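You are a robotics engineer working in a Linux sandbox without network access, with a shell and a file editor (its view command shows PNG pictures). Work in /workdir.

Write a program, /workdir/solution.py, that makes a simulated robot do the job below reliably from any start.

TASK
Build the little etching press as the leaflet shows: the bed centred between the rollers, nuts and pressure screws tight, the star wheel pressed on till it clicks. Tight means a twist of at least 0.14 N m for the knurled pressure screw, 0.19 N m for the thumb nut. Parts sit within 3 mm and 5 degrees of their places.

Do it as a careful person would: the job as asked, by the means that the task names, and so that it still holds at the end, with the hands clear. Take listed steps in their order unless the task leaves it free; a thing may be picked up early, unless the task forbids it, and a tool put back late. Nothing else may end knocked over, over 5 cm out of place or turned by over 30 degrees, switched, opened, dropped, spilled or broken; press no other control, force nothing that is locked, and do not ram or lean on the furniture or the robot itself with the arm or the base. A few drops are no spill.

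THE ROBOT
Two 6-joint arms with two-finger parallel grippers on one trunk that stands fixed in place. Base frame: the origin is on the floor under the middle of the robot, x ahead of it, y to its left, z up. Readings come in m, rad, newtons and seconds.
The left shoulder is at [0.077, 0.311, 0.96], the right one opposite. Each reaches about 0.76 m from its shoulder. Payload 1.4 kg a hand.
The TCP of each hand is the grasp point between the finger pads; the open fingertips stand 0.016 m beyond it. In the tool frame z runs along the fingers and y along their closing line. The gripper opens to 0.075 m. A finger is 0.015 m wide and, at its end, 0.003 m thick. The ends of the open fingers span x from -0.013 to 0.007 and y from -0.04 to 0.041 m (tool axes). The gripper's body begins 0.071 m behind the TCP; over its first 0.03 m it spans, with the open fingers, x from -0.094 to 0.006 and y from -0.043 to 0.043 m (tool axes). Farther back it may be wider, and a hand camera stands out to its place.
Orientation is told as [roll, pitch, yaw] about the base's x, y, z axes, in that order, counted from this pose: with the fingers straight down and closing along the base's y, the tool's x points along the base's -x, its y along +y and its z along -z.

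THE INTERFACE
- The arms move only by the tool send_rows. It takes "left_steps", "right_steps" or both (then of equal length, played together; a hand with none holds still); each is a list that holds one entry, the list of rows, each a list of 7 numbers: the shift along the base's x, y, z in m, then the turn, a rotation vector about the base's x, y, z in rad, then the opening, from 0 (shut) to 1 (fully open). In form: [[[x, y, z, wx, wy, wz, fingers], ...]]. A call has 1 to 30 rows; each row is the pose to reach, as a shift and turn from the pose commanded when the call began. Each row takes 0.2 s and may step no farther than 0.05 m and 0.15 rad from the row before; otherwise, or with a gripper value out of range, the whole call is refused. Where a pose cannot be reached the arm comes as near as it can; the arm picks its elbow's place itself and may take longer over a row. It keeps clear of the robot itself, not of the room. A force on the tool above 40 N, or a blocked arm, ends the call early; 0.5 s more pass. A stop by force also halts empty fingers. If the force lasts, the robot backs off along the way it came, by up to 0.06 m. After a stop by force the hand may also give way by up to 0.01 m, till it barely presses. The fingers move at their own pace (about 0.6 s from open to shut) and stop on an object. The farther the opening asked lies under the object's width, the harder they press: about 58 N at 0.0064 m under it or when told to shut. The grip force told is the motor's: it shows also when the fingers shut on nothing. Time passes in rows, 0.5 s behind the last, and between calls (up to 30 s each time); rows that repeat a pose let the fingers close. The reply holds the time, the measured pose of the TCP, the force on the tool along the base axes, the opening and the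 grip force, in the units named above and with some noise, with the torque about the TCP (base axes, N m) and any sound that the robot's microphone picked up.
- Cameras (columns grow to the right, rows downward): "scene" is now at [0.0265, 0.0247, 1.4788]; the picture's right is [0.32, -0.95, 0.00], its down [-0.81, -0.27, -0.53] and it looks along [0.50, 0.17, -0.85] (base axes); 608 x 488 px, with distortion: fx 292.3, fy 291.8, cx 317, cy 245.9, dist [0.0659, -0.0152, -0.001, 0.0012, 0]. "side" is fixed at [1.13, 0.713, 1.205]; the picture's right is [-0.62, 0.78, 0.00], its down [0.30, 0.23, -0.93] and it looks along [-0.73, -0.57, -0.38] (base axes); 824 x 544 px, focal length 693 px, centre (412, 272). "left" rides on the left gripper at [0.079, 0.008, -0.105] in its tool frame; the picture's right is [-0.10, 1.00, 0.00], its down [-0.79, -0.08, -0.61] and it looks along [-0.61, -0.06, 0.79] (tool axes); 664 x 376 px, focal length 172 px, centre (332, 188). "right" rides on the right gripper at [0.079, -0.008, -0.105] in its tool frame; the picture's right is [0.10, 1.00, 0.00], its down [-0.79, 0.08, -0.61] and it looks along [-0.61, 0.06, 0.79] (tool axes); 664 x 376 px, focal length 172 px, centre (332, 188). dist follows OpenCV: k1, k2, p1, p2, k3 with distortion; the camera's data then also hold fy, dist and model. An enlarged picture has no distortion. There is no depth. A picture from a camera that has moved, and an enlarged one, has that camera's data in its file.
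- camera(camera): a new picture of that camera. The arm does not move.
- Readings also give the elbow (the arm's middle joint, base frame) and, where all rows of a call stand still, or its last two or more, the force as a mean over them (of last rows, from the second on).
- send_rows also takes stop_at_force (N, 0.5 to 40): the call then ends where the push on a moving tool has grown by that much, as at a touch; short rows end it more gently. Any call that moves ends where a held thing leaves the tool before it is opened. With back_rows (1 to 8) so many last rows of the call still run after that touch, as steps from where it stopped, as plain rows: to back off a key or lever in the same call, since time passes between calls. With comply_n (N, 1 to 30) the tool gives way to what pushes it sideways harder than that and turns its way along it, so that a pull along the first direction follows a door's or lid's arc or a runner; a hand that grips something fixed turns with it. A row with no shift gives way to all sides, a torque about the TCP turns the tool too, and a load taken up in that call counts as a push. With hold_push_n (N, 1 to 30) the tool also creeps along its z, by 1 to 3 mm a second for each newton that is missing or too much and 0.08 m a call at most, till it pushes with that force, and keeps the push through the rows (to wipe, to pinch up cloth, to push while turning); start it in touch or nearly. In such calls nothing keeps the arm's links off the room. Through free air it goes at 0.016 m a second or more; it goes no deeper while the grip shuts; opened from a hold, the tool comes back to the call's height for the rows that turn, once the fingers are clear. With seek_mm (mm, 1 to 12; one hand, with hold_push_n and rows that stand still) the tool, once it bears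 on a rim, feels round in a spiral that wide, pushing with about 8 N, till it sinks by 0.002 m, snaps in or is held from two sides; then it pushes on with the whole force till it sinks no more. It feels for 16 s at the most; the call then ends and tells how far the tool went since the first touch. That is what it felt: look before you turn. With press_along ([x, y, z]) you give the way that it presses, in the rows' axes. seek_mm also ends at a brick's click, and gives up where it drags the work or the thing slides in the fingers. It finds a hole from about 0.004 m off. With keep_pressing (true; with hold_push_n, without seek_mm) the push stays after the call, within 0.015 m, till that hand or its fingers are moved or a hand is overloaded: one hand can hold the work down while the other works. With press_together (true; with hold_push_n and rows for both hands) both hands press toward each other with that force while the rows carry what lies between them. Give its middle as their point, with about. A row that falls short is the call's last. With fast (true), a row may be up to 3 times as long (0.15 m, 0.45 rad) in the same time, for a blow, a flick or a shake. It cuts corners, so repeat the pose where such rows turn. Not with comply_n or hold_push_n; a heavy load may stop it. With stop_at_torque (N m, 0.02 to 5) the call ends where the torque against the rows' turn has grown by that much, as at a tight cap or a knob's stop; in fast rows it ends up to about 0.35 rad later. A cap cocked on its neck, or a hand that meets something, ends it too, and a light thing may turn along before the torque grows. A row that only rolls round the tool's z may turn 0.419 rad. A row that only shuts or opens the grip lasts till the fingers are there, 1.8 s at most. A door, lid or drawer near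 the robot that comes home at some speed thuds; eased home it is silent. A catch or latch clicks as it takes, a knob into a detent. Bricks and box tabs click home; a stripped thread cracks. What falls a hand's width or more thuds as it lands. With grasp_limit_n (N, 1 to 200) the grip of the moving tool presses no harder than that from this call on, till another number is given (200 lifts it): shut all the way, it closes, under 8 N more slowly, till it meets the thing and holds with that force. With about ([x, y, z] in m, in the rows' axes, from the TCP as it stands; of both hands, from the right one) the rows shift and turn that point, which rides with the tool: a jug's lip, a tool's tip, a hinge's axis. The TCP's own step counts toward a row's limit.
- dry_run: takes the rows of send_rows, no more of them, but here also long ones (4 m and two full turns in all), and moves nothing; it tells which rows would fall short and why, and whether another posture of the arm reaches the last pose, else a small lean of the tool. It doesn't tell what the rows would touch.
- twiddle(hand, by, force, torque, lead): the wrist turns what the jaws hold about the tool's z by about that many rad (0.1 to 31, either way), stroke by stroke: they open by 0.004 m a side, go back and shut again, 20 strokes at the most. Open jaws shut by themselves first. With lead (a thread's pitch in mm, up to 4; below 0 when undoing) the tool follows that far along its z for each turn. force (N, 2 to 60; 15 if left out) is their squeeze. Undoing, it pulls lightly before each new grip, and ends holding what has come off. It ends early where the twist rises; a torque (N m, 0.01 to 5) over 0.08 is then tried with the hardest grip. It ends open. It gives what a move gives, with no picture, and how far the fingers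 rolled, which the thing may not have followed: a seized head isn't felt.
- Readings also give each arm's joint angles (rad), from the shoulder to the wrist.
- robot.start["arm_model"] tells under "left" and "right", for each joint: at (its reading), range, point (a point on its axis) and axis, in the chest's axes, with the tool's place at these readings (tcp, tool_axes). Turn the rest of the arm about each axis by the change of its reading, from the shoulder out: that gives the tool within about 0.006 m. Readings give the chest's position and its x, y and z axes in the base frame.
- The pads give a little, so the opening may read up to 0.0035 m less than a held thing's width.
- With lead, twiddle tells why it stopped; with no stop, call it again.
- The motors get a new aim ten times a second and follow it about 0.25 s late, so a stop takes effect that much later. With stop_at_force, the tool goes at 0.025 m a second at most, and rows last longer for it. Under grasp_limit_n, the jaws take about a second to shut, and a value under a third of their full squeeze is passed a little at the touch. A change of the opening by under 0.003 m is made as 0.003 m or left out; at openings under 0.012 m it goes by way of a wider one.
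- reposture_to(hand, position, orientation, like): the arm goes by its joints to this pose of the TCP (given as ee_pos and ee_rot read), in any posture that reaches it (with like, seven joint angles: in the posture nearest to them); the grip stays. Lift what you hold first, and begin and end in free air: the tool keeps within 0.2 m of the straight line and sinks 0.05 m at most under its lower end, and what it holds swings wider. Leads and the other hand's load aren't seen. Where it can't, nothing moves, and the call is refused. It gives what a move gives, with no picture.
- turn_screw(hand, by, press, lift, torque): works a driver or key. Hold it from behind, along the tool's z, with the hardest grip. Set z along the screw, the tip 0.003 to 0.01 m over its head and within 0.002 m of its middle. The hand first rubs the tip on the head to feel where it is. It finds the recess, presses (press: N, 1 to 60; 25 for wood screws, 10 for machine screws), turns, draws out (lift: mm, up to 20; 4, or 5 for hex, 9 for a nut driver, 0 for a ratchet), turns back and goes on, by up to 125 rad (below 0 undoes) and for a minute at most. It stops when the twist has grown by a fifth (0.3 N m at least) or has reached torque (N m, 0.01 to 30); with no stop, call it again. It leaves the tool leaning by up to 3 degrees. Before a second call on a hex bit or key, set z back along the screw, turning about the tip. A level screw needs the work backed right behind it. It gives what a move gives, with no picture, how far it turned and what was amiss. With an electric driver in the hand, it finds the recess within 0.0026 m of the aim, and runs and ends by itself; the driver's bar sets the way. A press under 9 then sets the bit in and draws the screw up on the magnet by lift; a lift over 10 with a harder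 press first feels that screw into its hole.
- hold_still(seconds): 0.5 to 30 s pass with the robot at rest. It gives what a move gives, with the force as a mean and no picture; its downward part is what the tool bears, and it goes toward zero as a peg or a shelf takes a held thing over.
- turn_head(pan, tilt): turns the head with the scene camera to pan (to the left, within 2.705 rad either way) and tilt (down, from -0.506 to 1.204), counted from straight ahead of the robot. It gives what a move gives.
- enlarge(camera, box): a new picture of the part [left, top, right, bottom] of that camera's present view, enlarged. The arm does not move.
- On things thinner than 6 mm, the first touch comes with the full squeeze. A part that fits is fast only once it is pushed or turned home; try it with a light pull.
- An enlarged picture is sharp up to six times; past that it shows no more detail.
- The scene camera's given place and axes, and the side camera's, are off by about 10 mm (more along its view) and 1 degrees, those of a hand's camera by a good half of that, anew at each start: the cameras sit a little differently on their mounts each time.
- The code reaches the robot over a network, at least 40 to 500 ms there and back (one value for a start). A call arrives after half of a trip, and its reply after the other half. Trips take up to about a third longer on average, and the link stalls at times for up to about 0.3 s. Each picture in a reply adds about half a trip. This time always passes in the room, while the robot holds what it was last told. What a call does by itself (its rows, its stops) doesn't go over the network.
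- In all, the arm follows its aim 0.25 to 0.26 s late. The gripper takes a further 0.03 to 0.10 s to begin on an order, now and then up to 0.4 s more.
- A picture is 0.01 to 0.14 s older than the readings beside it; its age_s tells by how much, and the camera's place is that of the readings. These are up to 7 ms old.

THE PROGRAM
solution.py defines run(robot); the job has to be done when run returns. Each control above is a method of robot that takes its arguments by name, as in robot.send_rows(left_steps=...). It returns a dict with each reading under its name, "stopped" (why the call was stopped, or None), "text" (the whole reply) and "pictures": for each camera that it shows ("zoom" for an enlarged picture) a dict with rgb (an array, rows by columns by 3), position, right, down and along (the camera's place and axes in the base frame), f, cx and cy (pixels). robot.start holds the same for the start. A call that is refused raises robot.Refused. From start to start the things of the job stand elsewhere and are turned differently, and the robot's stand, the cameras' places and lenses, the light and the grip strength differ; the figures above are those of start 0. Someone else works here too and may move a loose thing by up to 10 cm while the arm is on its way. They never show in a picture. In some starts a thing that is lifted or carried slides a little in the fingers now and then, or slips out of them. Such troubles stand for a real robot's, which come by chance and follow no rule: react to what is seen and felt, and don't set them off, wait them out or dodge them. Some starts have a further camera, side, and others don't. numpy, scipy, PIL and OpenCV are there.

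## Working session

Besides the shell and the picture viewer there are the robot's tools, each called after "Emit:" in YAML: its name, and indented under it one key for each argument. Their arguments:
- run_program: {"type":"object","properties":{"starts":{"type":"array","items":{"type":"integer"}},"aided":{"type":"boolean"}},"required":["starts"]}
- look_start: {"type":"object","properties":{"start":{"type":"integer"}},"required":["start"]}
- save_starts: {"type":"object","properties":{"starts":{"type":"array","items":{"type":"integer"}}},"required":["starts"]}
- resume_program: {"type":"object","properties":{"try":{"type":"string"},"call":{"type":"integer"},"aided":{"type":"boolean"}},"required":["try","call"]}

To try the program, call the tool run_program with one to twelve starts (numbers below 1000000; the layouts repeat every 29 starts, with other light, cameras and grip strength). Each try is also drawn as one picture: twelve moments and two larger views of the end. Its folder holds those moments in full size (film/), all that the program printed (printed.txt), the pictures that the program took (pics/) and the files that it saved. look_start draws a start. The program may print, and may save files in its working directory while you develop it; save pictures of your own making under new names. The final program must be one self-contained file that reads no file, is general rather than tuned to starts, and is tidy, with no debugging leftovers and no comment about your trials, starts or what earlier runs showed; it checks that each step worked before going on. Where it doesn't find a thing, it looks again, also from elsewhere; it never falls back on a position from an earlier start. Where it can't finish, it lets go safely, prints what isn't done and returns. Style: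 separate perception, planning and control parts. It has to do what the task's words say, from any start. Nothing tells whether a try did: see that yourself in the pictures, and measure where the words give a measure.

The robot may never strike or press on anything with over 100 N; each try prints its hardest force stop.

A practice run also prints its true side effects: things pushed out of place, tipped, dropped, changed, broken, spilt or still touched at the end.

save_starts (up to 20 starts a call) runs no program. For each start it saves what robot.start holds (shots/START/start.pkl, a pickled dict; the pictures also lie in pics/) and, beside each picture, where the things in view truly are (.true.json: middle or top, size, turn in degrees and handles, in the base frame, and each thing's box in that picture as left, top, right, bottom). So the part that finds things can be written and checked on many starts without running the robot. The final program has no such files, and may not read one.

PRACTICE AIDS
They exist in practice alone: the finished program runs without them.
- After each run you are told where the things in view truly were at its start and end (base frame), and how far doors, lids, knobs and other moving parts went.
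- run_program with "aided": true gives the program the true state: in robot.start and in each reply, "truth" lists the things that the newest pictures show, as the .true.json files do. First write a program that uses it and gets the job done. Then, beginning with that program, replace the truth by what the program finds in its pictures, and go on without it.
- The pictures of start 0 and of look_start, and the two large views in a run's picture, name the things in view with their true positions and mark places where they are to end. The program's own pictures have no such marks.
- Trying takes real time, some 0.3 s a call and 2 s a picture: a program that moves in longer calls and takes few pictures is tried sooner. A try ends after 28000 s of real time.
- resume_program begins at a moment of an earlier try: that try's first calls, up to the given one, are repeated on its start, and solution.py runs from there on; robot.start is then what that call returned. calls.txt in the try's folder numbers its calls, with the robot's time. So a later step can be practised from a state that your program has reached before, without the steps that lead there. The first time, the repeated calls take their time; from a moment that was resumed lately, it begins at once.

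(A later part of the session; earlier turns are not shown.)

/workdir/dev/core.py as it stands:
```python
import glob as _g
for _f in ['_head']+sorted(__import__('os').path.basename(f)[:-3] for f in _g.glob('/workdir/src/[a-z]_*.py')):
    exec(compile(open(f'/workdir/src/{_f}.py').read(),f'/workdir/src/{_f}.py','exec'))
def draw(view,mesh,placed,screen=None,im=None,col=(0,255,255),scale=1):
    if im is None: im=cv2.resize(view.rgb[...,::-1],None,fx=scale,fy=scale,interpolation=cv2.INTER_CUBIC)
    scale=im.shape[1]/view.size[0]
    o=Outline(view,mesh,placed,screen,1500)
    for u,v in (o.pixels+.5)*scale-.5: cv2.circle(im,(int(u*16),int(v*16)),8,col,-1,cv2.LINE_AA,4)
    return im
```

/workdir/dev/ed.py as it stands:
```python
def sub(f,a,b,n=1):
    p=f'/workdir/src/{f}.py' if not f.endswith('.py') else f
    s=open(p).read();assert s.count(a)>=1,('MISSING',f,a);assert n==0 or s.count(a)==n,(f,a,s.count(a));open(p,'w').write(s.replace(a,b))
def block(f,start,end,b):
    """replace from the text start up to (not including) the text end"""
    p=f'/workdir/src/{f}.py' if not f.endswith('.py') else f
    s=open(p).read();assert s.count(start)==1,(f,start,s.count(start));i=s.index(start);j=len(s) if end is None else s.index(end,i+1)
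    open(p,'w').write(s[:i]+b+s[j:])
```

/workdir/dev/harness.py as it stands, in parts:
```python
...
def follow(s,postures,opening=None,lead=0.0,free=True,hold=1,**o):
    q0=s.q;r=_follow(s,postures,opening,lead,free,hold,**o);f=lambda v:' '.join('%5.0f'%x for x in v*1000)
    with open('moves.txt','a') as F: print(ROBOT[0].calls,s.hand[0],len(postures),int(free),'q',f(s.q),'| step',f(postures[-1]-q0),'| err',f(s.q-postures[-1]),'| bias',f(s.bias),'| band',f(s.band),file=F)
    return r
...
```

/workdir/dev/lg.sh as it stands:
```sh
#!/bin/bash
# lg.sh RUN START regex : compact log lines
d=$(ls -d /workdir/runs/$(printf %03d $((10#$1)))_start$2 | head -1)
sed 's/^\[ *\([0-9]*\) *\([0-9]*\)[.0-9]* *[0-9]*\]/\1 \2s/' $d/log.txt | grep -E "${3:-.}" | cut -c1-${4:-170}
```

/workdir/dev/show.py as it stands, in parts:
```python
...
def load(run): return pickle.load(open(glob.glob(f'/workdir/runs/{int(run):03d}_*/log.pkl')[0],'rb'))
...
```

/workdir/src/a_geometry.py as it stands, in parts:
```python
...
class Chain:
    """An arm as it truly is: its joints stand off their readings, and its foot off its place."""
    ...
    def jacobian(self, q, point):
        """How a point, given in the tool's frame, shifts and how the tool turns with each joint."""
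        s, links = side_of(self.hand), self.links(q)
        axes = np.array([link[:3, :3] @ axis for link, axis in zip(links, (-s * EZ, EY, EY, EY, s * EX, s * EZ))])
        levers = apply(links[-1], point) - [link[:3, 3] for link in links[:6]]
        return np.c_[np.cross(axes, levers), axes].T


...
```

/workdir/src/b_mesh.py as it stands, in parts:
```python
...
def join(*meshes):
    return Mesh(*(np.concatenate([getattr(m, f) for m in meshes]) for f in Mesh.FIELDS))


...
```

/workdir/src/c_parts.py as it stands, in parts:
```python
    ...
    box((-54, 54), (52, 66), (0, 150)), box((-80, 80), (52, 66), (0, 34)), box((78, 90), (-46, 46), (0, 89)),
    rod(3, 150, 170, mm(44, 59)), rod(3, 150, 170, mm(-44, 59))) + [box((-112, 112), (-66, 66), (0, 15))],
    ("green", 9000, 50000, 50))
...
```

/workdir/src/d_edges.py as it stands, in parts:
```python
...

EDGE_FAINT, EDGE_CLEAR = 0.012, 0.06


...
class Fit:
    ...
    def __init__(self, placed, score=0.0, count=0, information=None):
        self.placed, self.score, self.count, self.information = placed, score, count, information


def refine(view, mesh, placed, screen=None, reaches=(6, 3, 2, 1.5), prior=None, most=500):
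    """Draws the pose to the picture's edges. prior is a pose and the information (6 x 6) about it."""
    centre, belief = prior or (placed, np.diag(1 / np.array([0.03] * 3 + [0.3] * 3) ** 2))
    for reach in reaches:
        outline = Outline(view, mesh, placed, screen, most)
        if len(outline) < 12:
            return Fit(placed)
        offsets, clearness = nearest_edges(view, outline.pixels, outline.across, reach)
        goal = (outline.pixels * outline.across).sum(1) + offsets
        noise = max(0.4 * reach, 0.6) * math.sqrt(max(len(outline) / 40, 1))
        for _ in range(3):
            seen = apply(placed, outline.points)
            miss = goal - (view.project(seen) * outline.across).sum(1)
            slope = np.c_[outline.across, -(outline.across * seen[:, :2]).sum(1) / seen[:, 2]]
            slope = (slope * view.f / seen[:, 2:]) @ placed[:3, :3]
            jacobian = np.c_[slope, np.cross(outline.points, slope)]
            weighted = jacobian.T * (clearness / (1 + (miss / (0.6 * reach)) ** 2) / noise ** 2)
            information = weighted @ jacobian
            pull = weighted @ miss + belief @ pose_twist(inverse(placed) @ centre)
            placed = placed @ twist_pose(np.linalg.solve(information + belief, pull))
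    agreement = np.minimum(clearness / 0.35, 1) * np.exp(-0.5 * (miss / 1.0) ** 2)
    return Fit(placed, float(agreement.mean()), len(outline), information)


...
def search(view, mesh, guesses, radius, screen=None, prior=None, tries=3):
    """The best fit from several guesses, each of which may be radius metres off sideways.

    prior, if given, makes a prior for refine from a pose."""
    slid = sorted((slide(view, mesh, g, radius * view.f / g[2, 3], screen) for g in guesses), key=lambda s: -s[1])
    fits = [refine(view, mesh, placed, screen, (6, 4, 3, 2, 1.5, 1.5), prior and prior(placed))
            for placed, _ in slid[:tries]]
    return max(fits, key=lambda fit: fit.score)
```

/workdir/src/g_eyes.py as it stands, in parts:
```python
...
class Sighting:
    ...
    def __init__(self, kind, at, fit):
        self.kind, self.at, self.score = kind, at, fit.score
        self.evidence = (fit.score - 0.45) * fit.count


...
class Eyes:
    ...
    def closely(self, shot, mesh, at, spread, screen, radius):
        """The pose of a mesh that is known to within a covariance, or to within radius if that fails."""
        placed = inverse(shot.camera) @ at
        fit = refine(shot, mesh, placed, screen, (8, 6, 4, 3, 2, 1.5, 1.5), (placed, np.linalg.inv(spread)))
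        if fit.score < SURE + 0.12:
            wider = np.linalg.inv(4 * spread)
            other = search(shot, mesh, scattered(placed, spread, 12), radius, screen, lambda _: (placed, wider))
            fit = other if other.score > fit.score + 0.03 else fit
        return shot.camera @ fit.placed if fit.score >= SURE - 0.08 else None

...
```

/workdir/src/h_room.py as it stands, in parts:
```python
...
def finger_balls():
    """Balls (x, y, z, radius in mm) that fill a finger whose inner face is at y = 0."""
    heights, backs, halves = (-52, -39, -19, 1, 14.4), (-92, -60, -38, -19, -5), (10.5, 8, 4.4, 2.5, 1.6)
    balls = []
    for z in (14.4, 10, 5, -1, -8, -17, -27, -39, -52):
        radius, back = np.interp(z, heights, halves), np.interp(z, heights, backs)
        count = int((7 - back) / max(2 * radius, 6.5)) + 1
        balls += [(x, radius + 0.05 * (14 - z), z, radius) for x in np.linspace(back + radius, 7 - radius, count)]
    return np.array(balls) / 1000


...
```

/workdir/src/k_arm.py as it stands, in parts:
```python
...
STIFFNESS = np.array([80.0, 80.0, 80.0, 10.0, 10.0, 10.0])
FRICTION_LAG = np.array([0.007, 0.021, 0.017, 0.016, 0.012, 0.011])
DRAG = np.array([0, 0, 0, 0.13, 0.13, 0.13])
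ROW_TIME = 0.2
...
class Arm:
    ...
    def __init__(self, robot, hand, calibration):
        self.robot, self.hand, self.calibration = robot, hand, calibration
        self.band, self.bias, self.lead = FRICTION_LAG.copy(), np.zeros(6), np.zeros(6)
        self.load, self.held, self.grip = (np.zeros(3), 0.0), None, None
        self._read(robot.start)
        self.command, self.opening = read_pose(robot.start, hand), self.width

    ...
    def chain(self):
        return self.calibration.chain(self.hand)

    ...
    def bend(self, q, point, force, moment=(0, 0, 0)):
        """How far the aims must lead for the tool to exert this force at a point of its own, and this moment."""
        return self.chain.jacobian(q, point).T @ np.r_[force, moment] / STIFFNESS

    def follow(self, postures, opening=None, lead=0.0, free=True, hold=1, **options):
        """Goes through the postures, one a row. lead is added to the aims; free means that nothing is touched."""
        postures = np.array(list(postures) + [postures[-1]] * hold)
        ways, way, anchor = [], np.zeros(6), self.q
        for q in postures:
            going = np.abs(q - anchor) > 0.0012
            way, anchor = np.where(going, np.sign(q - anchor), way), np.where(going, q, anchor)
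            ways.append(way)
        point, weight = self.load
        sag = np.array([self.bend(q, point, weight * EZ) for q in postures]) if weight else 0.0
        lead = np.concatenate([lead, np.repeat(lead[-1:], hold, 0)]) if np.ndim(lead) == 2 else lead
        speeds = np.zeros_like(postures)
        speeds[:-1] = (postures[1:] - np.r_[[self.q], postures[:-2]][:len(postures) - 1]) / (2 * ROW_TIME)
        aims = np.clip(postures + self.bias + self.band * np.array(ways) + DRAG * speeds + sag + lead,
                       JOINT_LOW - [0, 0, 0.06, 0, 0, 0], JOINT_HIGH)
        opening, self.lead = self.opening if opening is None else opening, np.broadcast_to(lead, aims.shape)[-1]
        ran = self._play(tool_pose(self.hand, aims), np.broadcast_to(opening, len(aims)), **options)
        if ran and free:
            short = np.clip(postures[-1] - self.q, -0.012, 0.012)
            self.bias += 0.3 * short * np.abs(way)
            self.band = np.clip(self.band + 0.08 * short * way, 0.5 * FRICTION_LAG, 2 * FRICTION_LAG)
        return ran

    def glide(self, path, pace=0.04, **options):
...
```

Emit:
resume_program:
  try: "035_start0"
  call: 596
  aided: true

```text
start 0: the program crashed; ended at 968 s after 12 calls; force stops 0; side effects: none; picture: runs/036_start0/film.png
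truly, at the start (base frame, m): press stand middle [0.424, 0.134, 0.825], turned 95.0 degrees; long drive roller middle [0.345, 0.425, 0.765], turned 6.0 degrees; short pressure roller middle [0.422, 0.432, 0.765], turned 167.0 degrees; press bed middle [0.495, 0.295, 0.751], turned -90.0 degrees; bearing block middle [0.317, -0.131, 0.754], turned -45.0 degrees; bridge middle [0.649, 0.407, 0.748], turned -15.0 degrees; bearing block middle [0.497, -0.239, 0.754], turned -16.0 degrees; bridge middle [0.523, 0.562, 0.748], turned 83.0 degrees; knurled pressure screw middle [0.611, -0.204, 0.768], turned -98.0 degrees; thumb nut middle [0.388, -0.128, 0.747], turned -110.0 degrees; thumb nut middle [0.37, -0.072, 0.747], turned -68.0 degrees; knurled pressure screw middle [0.603, -0.263, 0.768], turned -98.0 degrees; thumb nut middle [0.426, -0.184, 0.747], turned -81.0 degrees; thumb nut middle [0.439, -0.259, 0.747], turned -118.0 degrees; star wheel middle [0.511, -0.046, 0.754], turned -39.0 degrees; roller cradle middle [0.384, 0.435, 0.747], turned -94.0 degrees
truly, at the end (base frame, m): press stand middle [0.423, 0.134, 0.825], turned 95.0 degrees; long drive roller middle [0.425, 0.122, 0.812], turned 5.0 degrees; short pressure roller middle [0.423, 0.133, 0.854], turned -175.0 degrees; press bed middle [0.424, 0.133, 0.841], turned -85.0 degrees; bearing block middle [0.418, 0.193, 0.874], turned -85.0 degrees; bridge middle [0.429, 0.076, 0.898], turned -85.0 degrees; bearing block middle [0.429, 0.075, 0.874], turned -85.0 degrees; bridge middle [0.419, 0.193, 0.898], turned 96.0 degrees; knurled pressure screw middle [0.611, -0.204, 0.768], turned -98.0 degrees; thumb nut middle [0.462, 0.197, 0.909], turned -68.0 degrees; thumb nut middle [0.691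, 0.257, 0.753], turned -69.0 degrees; knurled pressure screw middle [0.603, -0.263, 0.768], turned -98.0 degrees; thumb nut middle [0.416, -0.18, 0.747], turned -19.0 degrees; thumb nut middle [0.439, -0.259, 0.747], turned -118.0 degrees; star wheel middle [0.511, -0.046, 0.754], turned -39.0 degrees; screw holder middle [0.607, -0.233, 0.75], turned -98.0 degrees
Traceback (most recent call last):
  File "solution.py", line 3, in run
    def run(robot): harness.main(robot)
                    ~~~~~~~~~~~~^^^^^^^
  File "/workdir/dev/harness.py", line 117, in main
    import exp;return exp.main(old)
                      ~~~~~~~~^^^^^
  File "/workdir/dev/exp.py", line 3, in main
    w=b.worker;seats=b.open_seats(LEAFLET[5]);arm,seat=b.fetch(seats)
                                                       ~~~~~~~^^^^^^^
  File "/workdir/src/o_job.py", line 41, in fetch
    arm = worker.take(transfer)
  File "/workdir/src/l_worker.py", line 120, in take
    raise Mishap(f"the fingers missed the {kind.name}")
core.Mishap: the fingers missed the thumb nut
```

```bash
cd /workdir/dev; ./lg.sh 36 0 " X |TRUTH|Error|TRANSFER" 110 | sed 's/, /,/g; s/^[0-9]* [0-9]*s //'
```

```text
TRANSFER thumb nut right 1.012  None tilt 45.000
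```

```bash
cd /workdir/dev; ./lg.sh 36 0 "." 140 | sed 's/, /,/g' | head -14; ./lg.sh 35 0 . 140 | awk '$1>=597 && $1<=608' | sed 's/, /,/g'; head -4 ../runs/036_start0/moves.txt | cut -c1-150;  awk '$1>=597 && $1<=602' ../runs/035_start0/moves.txt | cut -c1-150
```

```text
0 946s RESUME /workdir/runs/035_start0/state_8.pkl
596 946s TRANSFER thumb nut right 1.012  None tilt 45.000
597 950s MOVED press stand [423.0,134.0,825.0,95.0]
597 950s MOVED press bed [424.0,133.0,841.0,-85.0]
599 955s lying 1 right thumb nut 0.82 e80 f698 [434.1,-199.8,736.7] 0.0
600 957s take 0.022 [-1.1,-0.7,3.8,-2.1,-6.0,2.2] [-1.1,0.4,1.7]
601 957s close 2 right thumb nut 0.73 n296 f913 [0.0,-2.3,0.0,-1.6,-0.9,-22.8]
603 961s take 0.000 [0.0,0.0,0.1,0.5,-7.3,-4.2] [-0.9,0.2,-1.1]
604 961s close 3 right thumb nut 0.83 n327 f1034 [-1.7,0.7,0.9,-6.9,5.6,-16.3]
607 965s take 0.000 [-11.4,2.1,-3.8,-10.5,-25.9,6.4] [0.0,0.9,-0.9]
608 967s width 0.000 [0.2,-0.5,-0.5]
608 967s Traceback (most recent call last):
  File "/workdir/dev/harness.py",line 117,in main
    import exp;return exp.main(old)
599 955s lying 195 right thumb nut 0.83 e81 f696 [434.3,-199.7,736.7] 0.0
600 957s take 0.022 [-0.0,-1.2,3.9,0.7,-1.9,2.5] [-1.4,-0.4,0.2]
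601 957s close 196 right thumb nut 0.74 n296 f919 [-0.3,-2.2,-0.0,-4.0,-2.0,-17.9]
604 962s take 0.000 [0.1,-0.4,-0.5,3.6,-10.4,-1.7] [-0.3,-0.7,0.1]
605 962s close 197 right thumb nut 0.83 n326 f1034 [-1.8,0.2,0.8,-7.2,6.7,-15.2]
608 967s take 0.000 [-0.7,-0.9,0.2,11.0,-8.3,-0.3] [-0.1,0.4,-1.2]
597 l 16 1 q  -936   -54  1671  1356  1600    28 | step -1154  -115  -531  1335   160   133 | err    19   -18     5    -2     9    13 | bias     7    
598 r 16 1 q   387   332  2497  -473  1809   314 | step  1324   409   814 -1689   245   268 | err    -4    22     5   -22    11     2 | bias    -5    
600 r 4 1 q   376   418  2484  -559  1788   301 | step    -5    70    -8   -69   -17    -9 | err    -6    16    -6   -17    -5    -4 | bias    -3   -1
602 r 5 1 q   376   503  2503  -660  1789   300 | step    -0    79    13   -85     0    -1 | err     0     6     6   -16     1     0 | bias    -3   -1
597 l 16 1 q  -933   -50  1667  1359  1604    28 | step -1154  -115  -531  1335   160   133 | err    21   -14     1     0    13    13 | bias     7    
598 r 16 1 q   388   334  2492  -465  1809   312 | step  1324   409   814 -1689   245   268 | err    -2    24    -1   -14    10     0 | bias    -5    
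600 r 4 1 q   376   420  2482  -555  1790   302 | step    -6    69    -3   -76   -16    -6 | err    -6    17    -7   -13    -3    -3 | bias    -3   -1
602 r 4 1 q   376   501  2506  -661  1791   297 | step     0    77    15   -90    -1    -2 | err    -0     4     9   -16     2    -3 | bias    -3   -1
```

```bash
cd /workdir/dev; sed -n 5,9p ../runs/036_start0/moves.txt | sed 's/  */ /g'
```

```text
603 r 2 1 q 378 499 2502 -659 1792 296 | step 0 0 0 -5 0 -4 | err 2 -3 -1 7 3 -1 | bias -3 -14 -5 -3 3 -1 | band 6 39 14 18 14 11
605 r 2 1 q 378 456 2502 -630 1789 299 | step 0 -10 0 18 -6 5 | err 1 -34 -0 11 2 -1 | bias -3 -10 -5 -6 3 -0 | band 6 38 14 17 14 11
606 r 2 1 q 377 495 2502 -643 1786 304 | step 0 32 0 -8 0 4 | err -1 7 -0 -5 -3 -0 | bias -3 -12 -5 -4 3 -0 | band 6 37 14 16 14 11
607 r 2 1 q 378 459 2502 -641 1786 302 | step 0 -4 0 0 0 -4 | err 0 -32 1 3 1 2 | bias -3 -9 -5 -4 3 -1 | band 6 36 14 16 14 11
608 r 4 0 q 378 461 2502 -645 1785 301 | step 0 0 0 0 0 0 | err 0 2 -1 -5 -1 -1 | bias -3 -9 -5 -4 3 -1 | band 6 36 14 16 14 11
```

```bash
cd /workdir/dev; cat > t3.py <<'E'
import numpy as np,glob,itertools
np.set_printoptions(linewidth=200,suppress=True,precision=1)
LAG=np.array([7,21,17,16,12,11.])
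D=[]
for d in sorted(glob.glob('/workdir/runs/03[05]_*')):
  for h in 'lr':
    b,w=np.zeros(6),LAG.copy();rows=[]
    for l in open(d+'/moves.txt'):
        t=l.replace('|',' ').split()
        if t[1]!=h: continue
        v=lambda k:np.array(t[t.index(k)+1:t.index(k)+7],float)
        if t[3]=='1':
            way=np.sign(v('step'))*(np.abs(v('step'))>1.2);rows.append((int(t[2]),way,b+w*way-v('err'),v('q'),v('step'),v('err')))
        b,w=v('bias'),v('band')
    if len(rows)>60: D.append((d[-11:]+h,rows))
if __name__=='__main__':
  for name,rows in D:
    n=np.array([r[0] for r in rows]);way=np.array([r[1] for r in rows]);need=np.array([r[2] for r in rows]);mv=np.abs(np.array([r[4]+r[5] for r in rows]))>1.5
    o=[]
    for j in range(6):
        p,m=(need[(n==2)&(way[:,j]==s)&mv[:,j],j] for s in(1,-1))
        o.append('%3.0f %3.0f %3.1f'%((p.mean()-m.mean())/2,(p.mean()+m.mean())/2,np.r_[p-p.mean(),m-m.mean()].std()) if len(p) and len(m) else ' '*11)
    print(name,' | '.join(o))
E
python t3.py
```

```text
/030_start0l             |  19  -5 4.0 |   6  -4 0.0 |  16   2 9.3 |  10   3 3.7 |  10   0 3.1
/030_start1l   3  -3 1.7 |  23  -5 3.8 |  16  -4 8.2 |   6  -0 6.7 |  13   2 3.4 |   7  -0 2.3
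/030_start1r  12  26 18.7 |  29  -4 2.2 |             |  65 -44 61.7 |  19 -44 58.0 |  11   9 10.8
030_start13l   7  -1 1.7 |  26  -9 4.0 |  13  -7 2.0 |  18 -18 13.5 |  10  -2 3.1 |   8  -2 2.3
030_start17l   4   0 0.0 |  27  -8 4.3 |   8  -2 20.8 |  16 -10 8.0 |  12   3 3.5 |   8  -3 2.4
/030_start8l   6  -0 0.0 |  28  -8 3.7 |             |  10  -4 5.9 |  12   1 3.3 |   8  -0 2.8
/030_start8r             |  25  -7 5.0 |             |  12  -6 3.7 |  11   1 3.2 |   9   0 2.2
/035_start0l   8   4 0.0 |  22  -7 7.4 |             |  17  10 6.5 |  10  -4 4.9 |  11   4 4.2
/035_start0r   8  -5 6.3 |  32   3 27.6 |  40 -16 30.7 |  26  -9 21.1 |  14   0 10.4 |  14 -13 12.5
/035_start1l   5   0 0.8 |  25  -6 2.5 |             |  15  -8 4.6 |  12   3 2.8 |   7  -2 2.7
035_start13l             |  24  -8 2.4 |  15  -7 2.4 |  14 -17 5.7 |  10   0 3.1 |   9   0 2.2
035_start17l   7  -2 0.7 |  28  -9 3.5 |  18 -10 5.4 |  14 -13 5.7 |  12   3 3.4 |   9  -1 2.3
/035_start3l   5  -1 2.1 |  21  -4 4.2 |  14  -1 5.3 |  14  -3 7.6 |  10  -0 3.6 |   9   0 2.7
/035_start3r   5  -2 1.8 |  31  -4 4.8 |             |  18  -4 8.3 |  13   1 3.5 |   7  -1 2.4
/035_start8l   6  -1 1.6 |  27  -6 3.8 |             |  13  -4 7.3 |  13   1 2.9 |   8   0 2.3
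/035_start8r             |  18 -18 8.9 |  27   4 15.3 |  15  -9 12.4 |  12  -4 4.3 |   8   3 2.9
```

```bash
cd /workdir/dev; cat > t4.py <<'E'
from t3 import D,np,LAG
from core import *
from scipy.optimize import least_squares
R=[]
for name,rows in D:
    ch=Chain('left' if name[-1]=='l' else 'right',np.zeros(6),np.zeros(6))
    n=np.array([r[0] for r in rows]);way,need,q,step,err=(np.array([r[k] for r in rows]) for k in range(1,6))
    g=np.array([ch.jacobian(x/1000,np.array([-.044,0,-.1]))[2] for x in q])
    big=np.abs(step).max(1)
    R.append((name,n,way,need,g,big,np.abs(step+err)>1.5,err,step))
import pickle;pickle.dump(R,open('/tmp/R.pkl','wb'))
for j in range(6):
  for tag,sel in (('nudge',lambda n,b:(n==2)),('short',lambda n,b:(n>2)&(b<250)),('long',lambda n,b:(b>250))):
    X=np.concatenate([np.c_[np.ones(len(n)),way[:,j],g[:,j],way[:,j]*abs(g[:,j]),need[:,j],err[:,j]][sel(n,big)&mv[:,j]&(way[:,j]!=0)] for _,n,way,need,g,big,mv,err,st in R])
    k=4 if j in(1,2,3,4) else 2
    r=least_squares(lambda p:X[:,:k]@p-X[:,4],np.zeros(k),loss='soft_l1',f_scale=3)
    print(j+1,tag,len(X),r.x.round(1),'g %.2f..%.2f'%tuple(np.percentile(X[:,2],[5,95])),'res %.1f'%(1.48*np.median(abs(r.fun))),'now %.1f'%(1.48*np.median(abs(X[:,5]))))
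E
python t4.py
```

```text
1 nudge 106 [0.6 6.8] g 0.00..0.00 res 3.5 now 3.0
1 short 350 [0.3 5.3] g 0.00..0.00 res 3.0 now 3.0
1 long 1292 [-1.2  3.9] g -0.00..0.00 res 3.9 now 3.0
2 nudge 351 [-1.7  1.3 12.8 51.8] g -0.55..-0.32 res 4.1 now 3.0
2 short 700 [-2.1  5.7  7.8 45.4] g -0.55..-0.31 res 4.6 now 4.4
2 long 1225 [-1.2  2.4  4.8 45.2] g -0.53..-0.26 res 6.6 now 5.9
3 nudge 59 [-1.7 12.  15.1 12.7] g -0.36..-0.24 res 7.8 now 7.4
3 short 773 [ 0.2  4.7 12.5 21.4] g -0.36..-0.19 res 6.0 now 5.9
3 long 1258 [ 7.8 12.6 36.1  0.6] g -0.35..-0.24 res 8.5 now 8.9
4 nudge 715 [  6.1   7.1 168.6  76.1] g -0.12..-0.02 res 8.3 now 4.4
4 short 794 [ 0.2  6.8 39.  14.9] g -0.12..0.01 res 8.0 now 7.4
4 long 1244 [ -1.9   7.2 -14.6  45. ] g -0.12..0.01 res 7.6 now 7.4
5 nudge 943 [ 0.2 10.1 92.  79.6] g -0.03..0.04 res 3.7 now 3.0
5 short 363 [ -0.1   9.3 119.   99.5] g -0.03..0.03 res 3.8 now 3.0
5 long 1278 [-0.6  7.7 77.6 69.5] g -0.05..0.05 res 3.8 now 4.4
6 nudge 1158 [-0.7  8.5] g -0.00..0.00 res 3.2 now 3.0
6 short 354 [-0.2  7.8] g -0.00..0.00 res 2.9 now 3.0
6 long 1287 [-0.7  5.7] g -0.00..0.00 res 4.4 now 4.4
```

```bash
cd /workdir/dev; cat > t5.py <<'E'
import numpy as np,pickle
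from scipy.optimize import minimize
R=[r for r in pickle.load(open('/tmp/R.pkl','rb')) if r[0]!='/030_start1r']
MEAN=np.array([[0,5.8,0,0],[-2,4,10,48],[0,5,13,22],[2,7,90,40],[0,10,100,80],[0,8.2,0,0]])
def kal(j,h):
    sb,sw,sg,swg,qb,qw,rs,rl=np.exp(h);E=[]
    for _,n,way,need,g,big,mv,err,st in R:
        x=MEAN[j].copy();P=np.diag([sb,sw,sg,swg])**2
        for i in range(len(n)):
            P=P+np.diag([qb,qw,0,0])**2*min(big[i]/250,1)
            if not way[i,j] or not mv[i,j]: continue
            H=np.array([1,way[i,j],g[i,j],way[i,j]*abs(g[i,j])]);e=need[i,j]-H@x
            r=3 if n[i]==2 else rs if big[i]<250 else rl
            S=H@P@H+r*r;K=P@H/S;x=x+K*np.clip(e,-2*S**.5,2*S**.5);P=P-np.outer(K,H@P)
            if big[i]<250: E.append((e,err[i,j],n[i]==2))
    return np.array(E)
rms=lambda e:np.sqrt(np.mean(np.minimum(e**2,400)))
for j in range(6):
    h0=np.log([3,2,10,10,1.5,.7,4,8.])
    r=minimize(lambda h:rms(kal(j,h)[:,0])+.004*((h-h0)**2).sum(),h0,method='Powell',options=dict(maxfev=160,xtol=.1,ftol=1e-2))
    E=kal(j,r.x);E0=kal(j,h0);n=E[:,2]>0
    print(j+1,np.exp(r.x).round(1),'nudge now %.1f kal0 %.1f kal %.1f | short now %.1f kal0 %.1f kal %.1f'%(rms(E[n,1]),rms(E0[n,0]),rms(E[n,0]),rms(E[~n,1]),rms(E0[~n,0]),rms(E[~n,0])))
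E
python t5.py
```

```text
1 [ 2.9  2.6 10.  10.   3.5  0.4  4.   8.3] nudge now 2.6 kal0 3.2 kal 2.8 | short now 2.4 kal0 2.4 kal 2.3
2 [ 2.4  0.5 39.8  1.4 10.4  0.2 13.  23.4] nudge now 5.7 kal0 6.5 kal 5.1 | short now 6.5 kal0 5.5 kal 5.4
3 [ 4.4  0.9 26.6  3.4  1.7  0.2  5.5  7.1] nudge now 11.0 kal0 11.0 kal 11.2 | short now 7.1 kal0 6.9 kal 6.8
4 [ 2.4  1.6 73.9 20.8  3.6  0.5  4.9  6.3] nudge now 6.9 kal0 7.1 kal 6.9 | short now 8.0 kal0 7.7 kal 7.5
5 [ 2.9  1.6 58.8 13.4  2.2  0.3  3.6  5.8] nudge now 3.8 kal0 3.4 kal 3.2 | short now 4.6 kal0 4.3 kal 4.1
6 [ 2.8  1.8 10.  10.   6.2  0.6  7.4 11.4] nudge now 3.0 kal0 3.6 kal 3.0 | short now 3.5 kal0 3.9 kal 3.5
```

```bash
cd /workdir/dev; python - <<'E'
from ed import *
sub('k_arm','''FRICTION_LAG = np.array([0.007, 0.021, 0.017, 0.016, 0.012, 0.011])
''','''FRICTION_LAG = np.array([0.006, 0.004, 0.006, 0.007, 0.01, 0.008])
LAG_BY_LEVER, SAG_BY_LEVER = np.array([0, 0.047, 0.022, 0.055, 0.08, 0]), np.array([0, 0.014, 0.013, 0.06, 0.1, 0])
HAND_CENTRE = np.array([-0.044, 0, -0.1])
''')
sub('k_arm','''        self.band, self.bias, self.lead = FRICTION_LAG.copy(), np.zeros(6), np.zeros(6)
''','''        self.bias, self.lead = np.zeros(6), np.zeros(6)
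''')
block('k_arm','        point, weight = self.load\n','        lead = np.concatenate','''        point, weight = self.load
        levers = np.array([self.chain.jacobian(q, HAND_CENTRE)[2] for q in postures])
        sag = SAG_BY_LEVER * levers + np.array([self.bend(q, point, weight * EZ) for q in postures])
        lag = (FRICTION_LAG + LAG_BY_LEVER * np.abs(levers)) * np.array(ways)
''')
sub('k_arm','''        aims = np.clip(postures + self.bias + self.band * np.array(ways) + DRAG * speeds + sag + lead,
''','''        aims = np.clip(postures + self.bias + lag + DRAG * speeds + sag + lead,
''')
block('k_arm','            short = np.clip(postures[-1]','        return ran\n','''            trust = 0.35 if len(postures) < 9 else 0.15
            self.bias += trust * np.clip(postures[-1] - self.q, -0.012, 0.012) * np.abs(way)
''')
sub('/workdir/dev/harness.py',",'| band',f(s.band)","")
sub('c_parts','rod(3, 150, 170, mm(44, 59)), rod(3, 150, 170, mm(-44, 59))','rod(5, 150, 172, mm(44, 59)), rod(5, 150, 172, mm(-44, 59))')
sub('h_room','count = int((7 - back) / max(2 * radius, 6.5)) + 1','count = int((7 - back) / max(1.4 * radius, 6.5)) + 1')
sub('d_edges','''        self.placed, self.score, self.count, self.information = placed, score, count, information
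''','''        self.placed, self.score, self.count, self.information = placed, score, count, information

    def evidence(self, chance=0.3):
        """How many more points lie on edges than would by chance."""
        return (self.score - chance) * self.count
''')
sub('d_edges','''    agreement = np.minimum(clearness / 0.35, 1) * np.exp(-0.5 * (miss / 1.0) ** 2)
''','''    tolerance = np.maximum(1.0, MESH_ACCURACY * view.f / seen[:, 2])
    agreement = np.minimum(clearness / 0.35, 1) * np.exp(-0.5 * (miss / tolerance) ** 2)
''')
sub('d_edges','EDGE_FAINT, EDGE_CLEAR = 0.012, 0.06\n','EDGE_FAINT, EDGE_CLEAR, MESH_ACCURACY = 0.012, 0.06, 0.00016\n')
sub('d_edges','    return max(fits, key=lambda fit: fit.score)\n','    return max(fits, key=Fit.evidence)\n')
sub('g_eyes','''        self.kind, self.at, self.score = kind, at, fit.score
        self.evidence = (fit.score - 0.45) * fit.count
''','''        self.kind, self.at, self.score, self.evidence = kind, at, fit.score, fit.evidence(0.45)
''')
sub('g_eyes','            fit = other if other.score > fit.score + 0.03 else fit\n','            fit = other if other.score > fit.score + 0.03 and other.evidence() > 1.1 * fit.evidence() else fit\n')
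E
sed -i 's/arm,seat=b.fetch(seats)/arm,seat=b.fetch(seats)/' exp.py
```

```text
(no output)
```

Emit:
resume_program:
  try: "035_start0"
  call: 596
  aided: true

```text
start 0: the program ran to its end; ended at 1098 s after 109 calls; force stops 0; side effects: mp nut2 is still touched; picture: runs/037_start0/film.png
truly, at the start (base frame, m): press stand middle [0.424, 0.134, 0.825], turned 95.0 degrees; long drive roller middle [0.345, 0.425, 0.765], turned 6.0 degrees; short pressure roller middle [0.422, 0.432, 0.765], turned 167.0 degrees; press bed middle [0.495, 0.295, 0.751], turned -90.0 degrees; bearing block middle [0.317, -0.131, 0.754], turned -45.0 degrees; bridge middle [0.649, 0.407, 0.748], turned -15.0 degrees; bearing block middle [0.497, -0.239, 0.754], turned -16.0 degrees; bridge middle [0.523, 0.562, 0.748], turned 83.0 degrees; knurled pressure screw middle [0.611, -0.204, 0.768], turned -98.0 degrees; thumb nut middle [0.388, -0.128, 0.747], turned -110.0 degrees; thumb nut middle [0.37, -0.072, 0.747], turned -68.0 degrees; knurled pressure screw middle [0.603, -0.263, 0.768], turned -98.0 degrees; thumb nut middle [0.426, -0.184, 0.747], turned -81.0 degrees; thumb nut middle [0.439, -0.259, 0.747], turned -118.0 degrees; star wheel middle [0.511, -0.046, 0.754], turned -39.0 degrees; roller cradle middle [0.384, 0.435, 0.747], turned -94.0 degrees
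truly, at the end (base frame, m): press stand middle [0.423, 0.134, 0.825], turned 95.0 degrees; long drive roller middle [0.425, 0.122, 0.812], turned 5.0 degrees; short pressure roller middle [0.423, 0.133, 0.854], turned 5.0 degrees; press bed middle [0.424, 0.133, 0.841], turned -85.0 degrees; bearing block middle [0.418, 0.193, 0.874], turned -85.0 degrees; bridge middle [0.429, 0.076, 0.898], turned -85.0 degrees; bearing block middle [0.429, 0.075, 0.874], turned -85.0 degrees; bridge middle [0.419, 0.193, 0.898], turned 96.0 degrees; knurled pressure screw middle [0.611, -0.204, 0.768], turned -98.0 degrees; thumb nut middle [0.462, 0.197, 0.909], turned -69.0 degrees; thumb nut middle [0.691, 0.257, 0.753], turned -69.0 degrees; knurled pressure screw middle [0.603, -0.263, 0.768], turned -98.0 degrees; thumb nut middle [0.472, 0.079, 0.915], turned -83.0 degrees; thumb nut middle [0.439, -0.259, 0.747], turned -118.0 degrees; star wheel middle [0.511, -0.046, 0.754], turned -39.0 degrees; roller cradle middle [0.383, 0.435, 0.747], turned -94.0 degrees
```

```bash
cd /workdir/dev; ./lg.sh 37 0 " X |TRUTH|Error|TRANSFER" 110 | sed 's/, /,/g; s/^[0-9]* [0-9]*s //'
```

```text
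TRANSFER thumb nut right 1.012  None tilt 45.000
X above [0.4,3.4,11.2,-17.7,-0.1] [1.6,1.0,-0.3]
X dip [-0.1,3.7,8.1,-20.2,4.7] [-0.5,-1.7,-0.9]
X lean 0 [-0.8,3.1,6.3,-21.2,7.7] [-0.1,1.8,3.9]
X lean 1 [-2.6,5.3,5.6,-24.7,13.3] [-2.4,-3.3,2.7]
X lean 2 [-2.4,6.8,6.5,-17.5,12.1] [-0.8,0.9,-1.2]
X seen [-3.1,4.2,7.7,-20.3,6.7] [-0.8,0.9,-1.2]
TRUTH released [([0.471,0.084,0.918],-64.0,1)] F [-0.8,0.9,-1.2] M [-0.05,-0.01,-0.01] w 0.02
X above [3.2,0.1,11.6,-10.9,-9.4] [-0.7,-1.1,-0.6]
X dip [3.1,0.2,10.6,-12.4,-7.5] [0.0,0.0,-0.3]
X lean 0 [0.6,-2.0,5.7,-21.5,2.8] [-0.2,0.6,3.7]
X lean 1 [-0.9,-0.5,7.2,-18.1,1.9] [2.2,1.3,1.7]
X lean 2 [-0.9,-0.3,5.7,-18.1,4.0] [0.5,0.8,2.2]
X lean 3 [-2.8,-0.1,6.7,-21.9,7.7] [1.5,0.0,0.8]
X seen [-0.1,-3.3,8.0,-26.8,15.8] [1.5,0.0,0.8]
TRUTH released [([0.472,0.076,0.918],-68.0,1)] F [1.5,0.0,0.8] M [0.02,-0.06,0.0] w 0.0240 5
X above [-2.8,0.4,12.3,6.6,3.3] [1.0,0.4,-1.2]
X dip [-3.5,0.5,7.9,2.8,10.0] [-1.1,-0.5,0.3]
X lean 0 [-3.9,-0.8,6.6,1.2,14.0] [-0.3,0.3,5.6]
X lean 1 [-2.6,-1.8,6.0,-0.8,11.8] [-2.2,-2.6,2.8]
X lean 2 [-1.7,-1.0,6.0,1.4,9.9] [-2.1,-2.8,2.5]
X lean 3 [0.1,-1.8,5.9,1.5,6.9] [-3.0,-3.1,2.7]
X seen [-0.8,-0.3,8.0,3.1,3.7] [-3.0,-3.1,2.7]
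TRUTH released [([0.471,0.079,0.918],-66.0,1)] F [-3.0,-3.1,2.7] M [-0.06,0.01,-0.02] w 0.02
X above [0.6,0.2,12.6,8.9,-24.4] [1.0,0.6,0.3]
X dip [0.5,0.4,6.4,5.0,-17.7] [-1.1,-0.3,-0.7]
X lean 0 [-0.1,0.1,4.5,3.6,-15.7] [0.3,1.9,5.8]
X lean 1 [-1.2,1.4,3.6,2.8,-13.8] [-1.8,-3.9,2.8]
X lean 2 [-1.1,1.9,3.7,4.8,-13.7] [-1.7,-4.2,3.1]
X lean 3 [-1.4,2.6,3.8,6.3,-13.5] [-1.9,-5.1,1.8]
X seen [-0.2,0.3,5.8,-4.7,26.7] [-1.9,-5.1,1.8]
TRUTH released [([0.472,0.079,0.915],-60.0,0)] F [-1.9,-5.1,1.8] M [0.01,-0.03,0.01] w 0.023
X lean [3.2,-5.8,7.2,-10.2,17.3] [2.1,5.8,2.1]
X lean [2.7,-4.4,5.5,-12.3,26.1] [-4.4,-4.7,2.5]
X lean [-1.0,-0.1,7.0,-3.1,25.0] [5.4,2.7,3.1]
X pull [1.2,-1.7,8.6,-5.5,17.6] [0.6,0.3,-3.4]
X dip [-0.1,-0.4,7.2,3.6,36.6] [-1.0,-0.7,0.7]
X lean [2.3,-3.1,5.1,-1.2,36.3] [-3.2,-2.1,2.4]
X lean [-1.7,1.3,4.7,8.1,31.9] [3.9,2.5,0.8]
X stroke 85.917 12.736 -9.083
X turned [-1.8,-0.5,2.9,0.8,28.4] [-1.9,-3.4,1.0]
X pull [-0.9,-1.2,5.5,5.3,24.6] [-0.8,-1.4,-2.0]
X pull4 [-0.5,-1.7,6.1,5.2,24.6] [-0.6,-2.2,-7.6]
TRUTH released [([0.472,0.079,0.915],-83.0,0)] F [-0.6,-2.2,-7.6] M [0.07,-0.07,0.01] w 0.02
```

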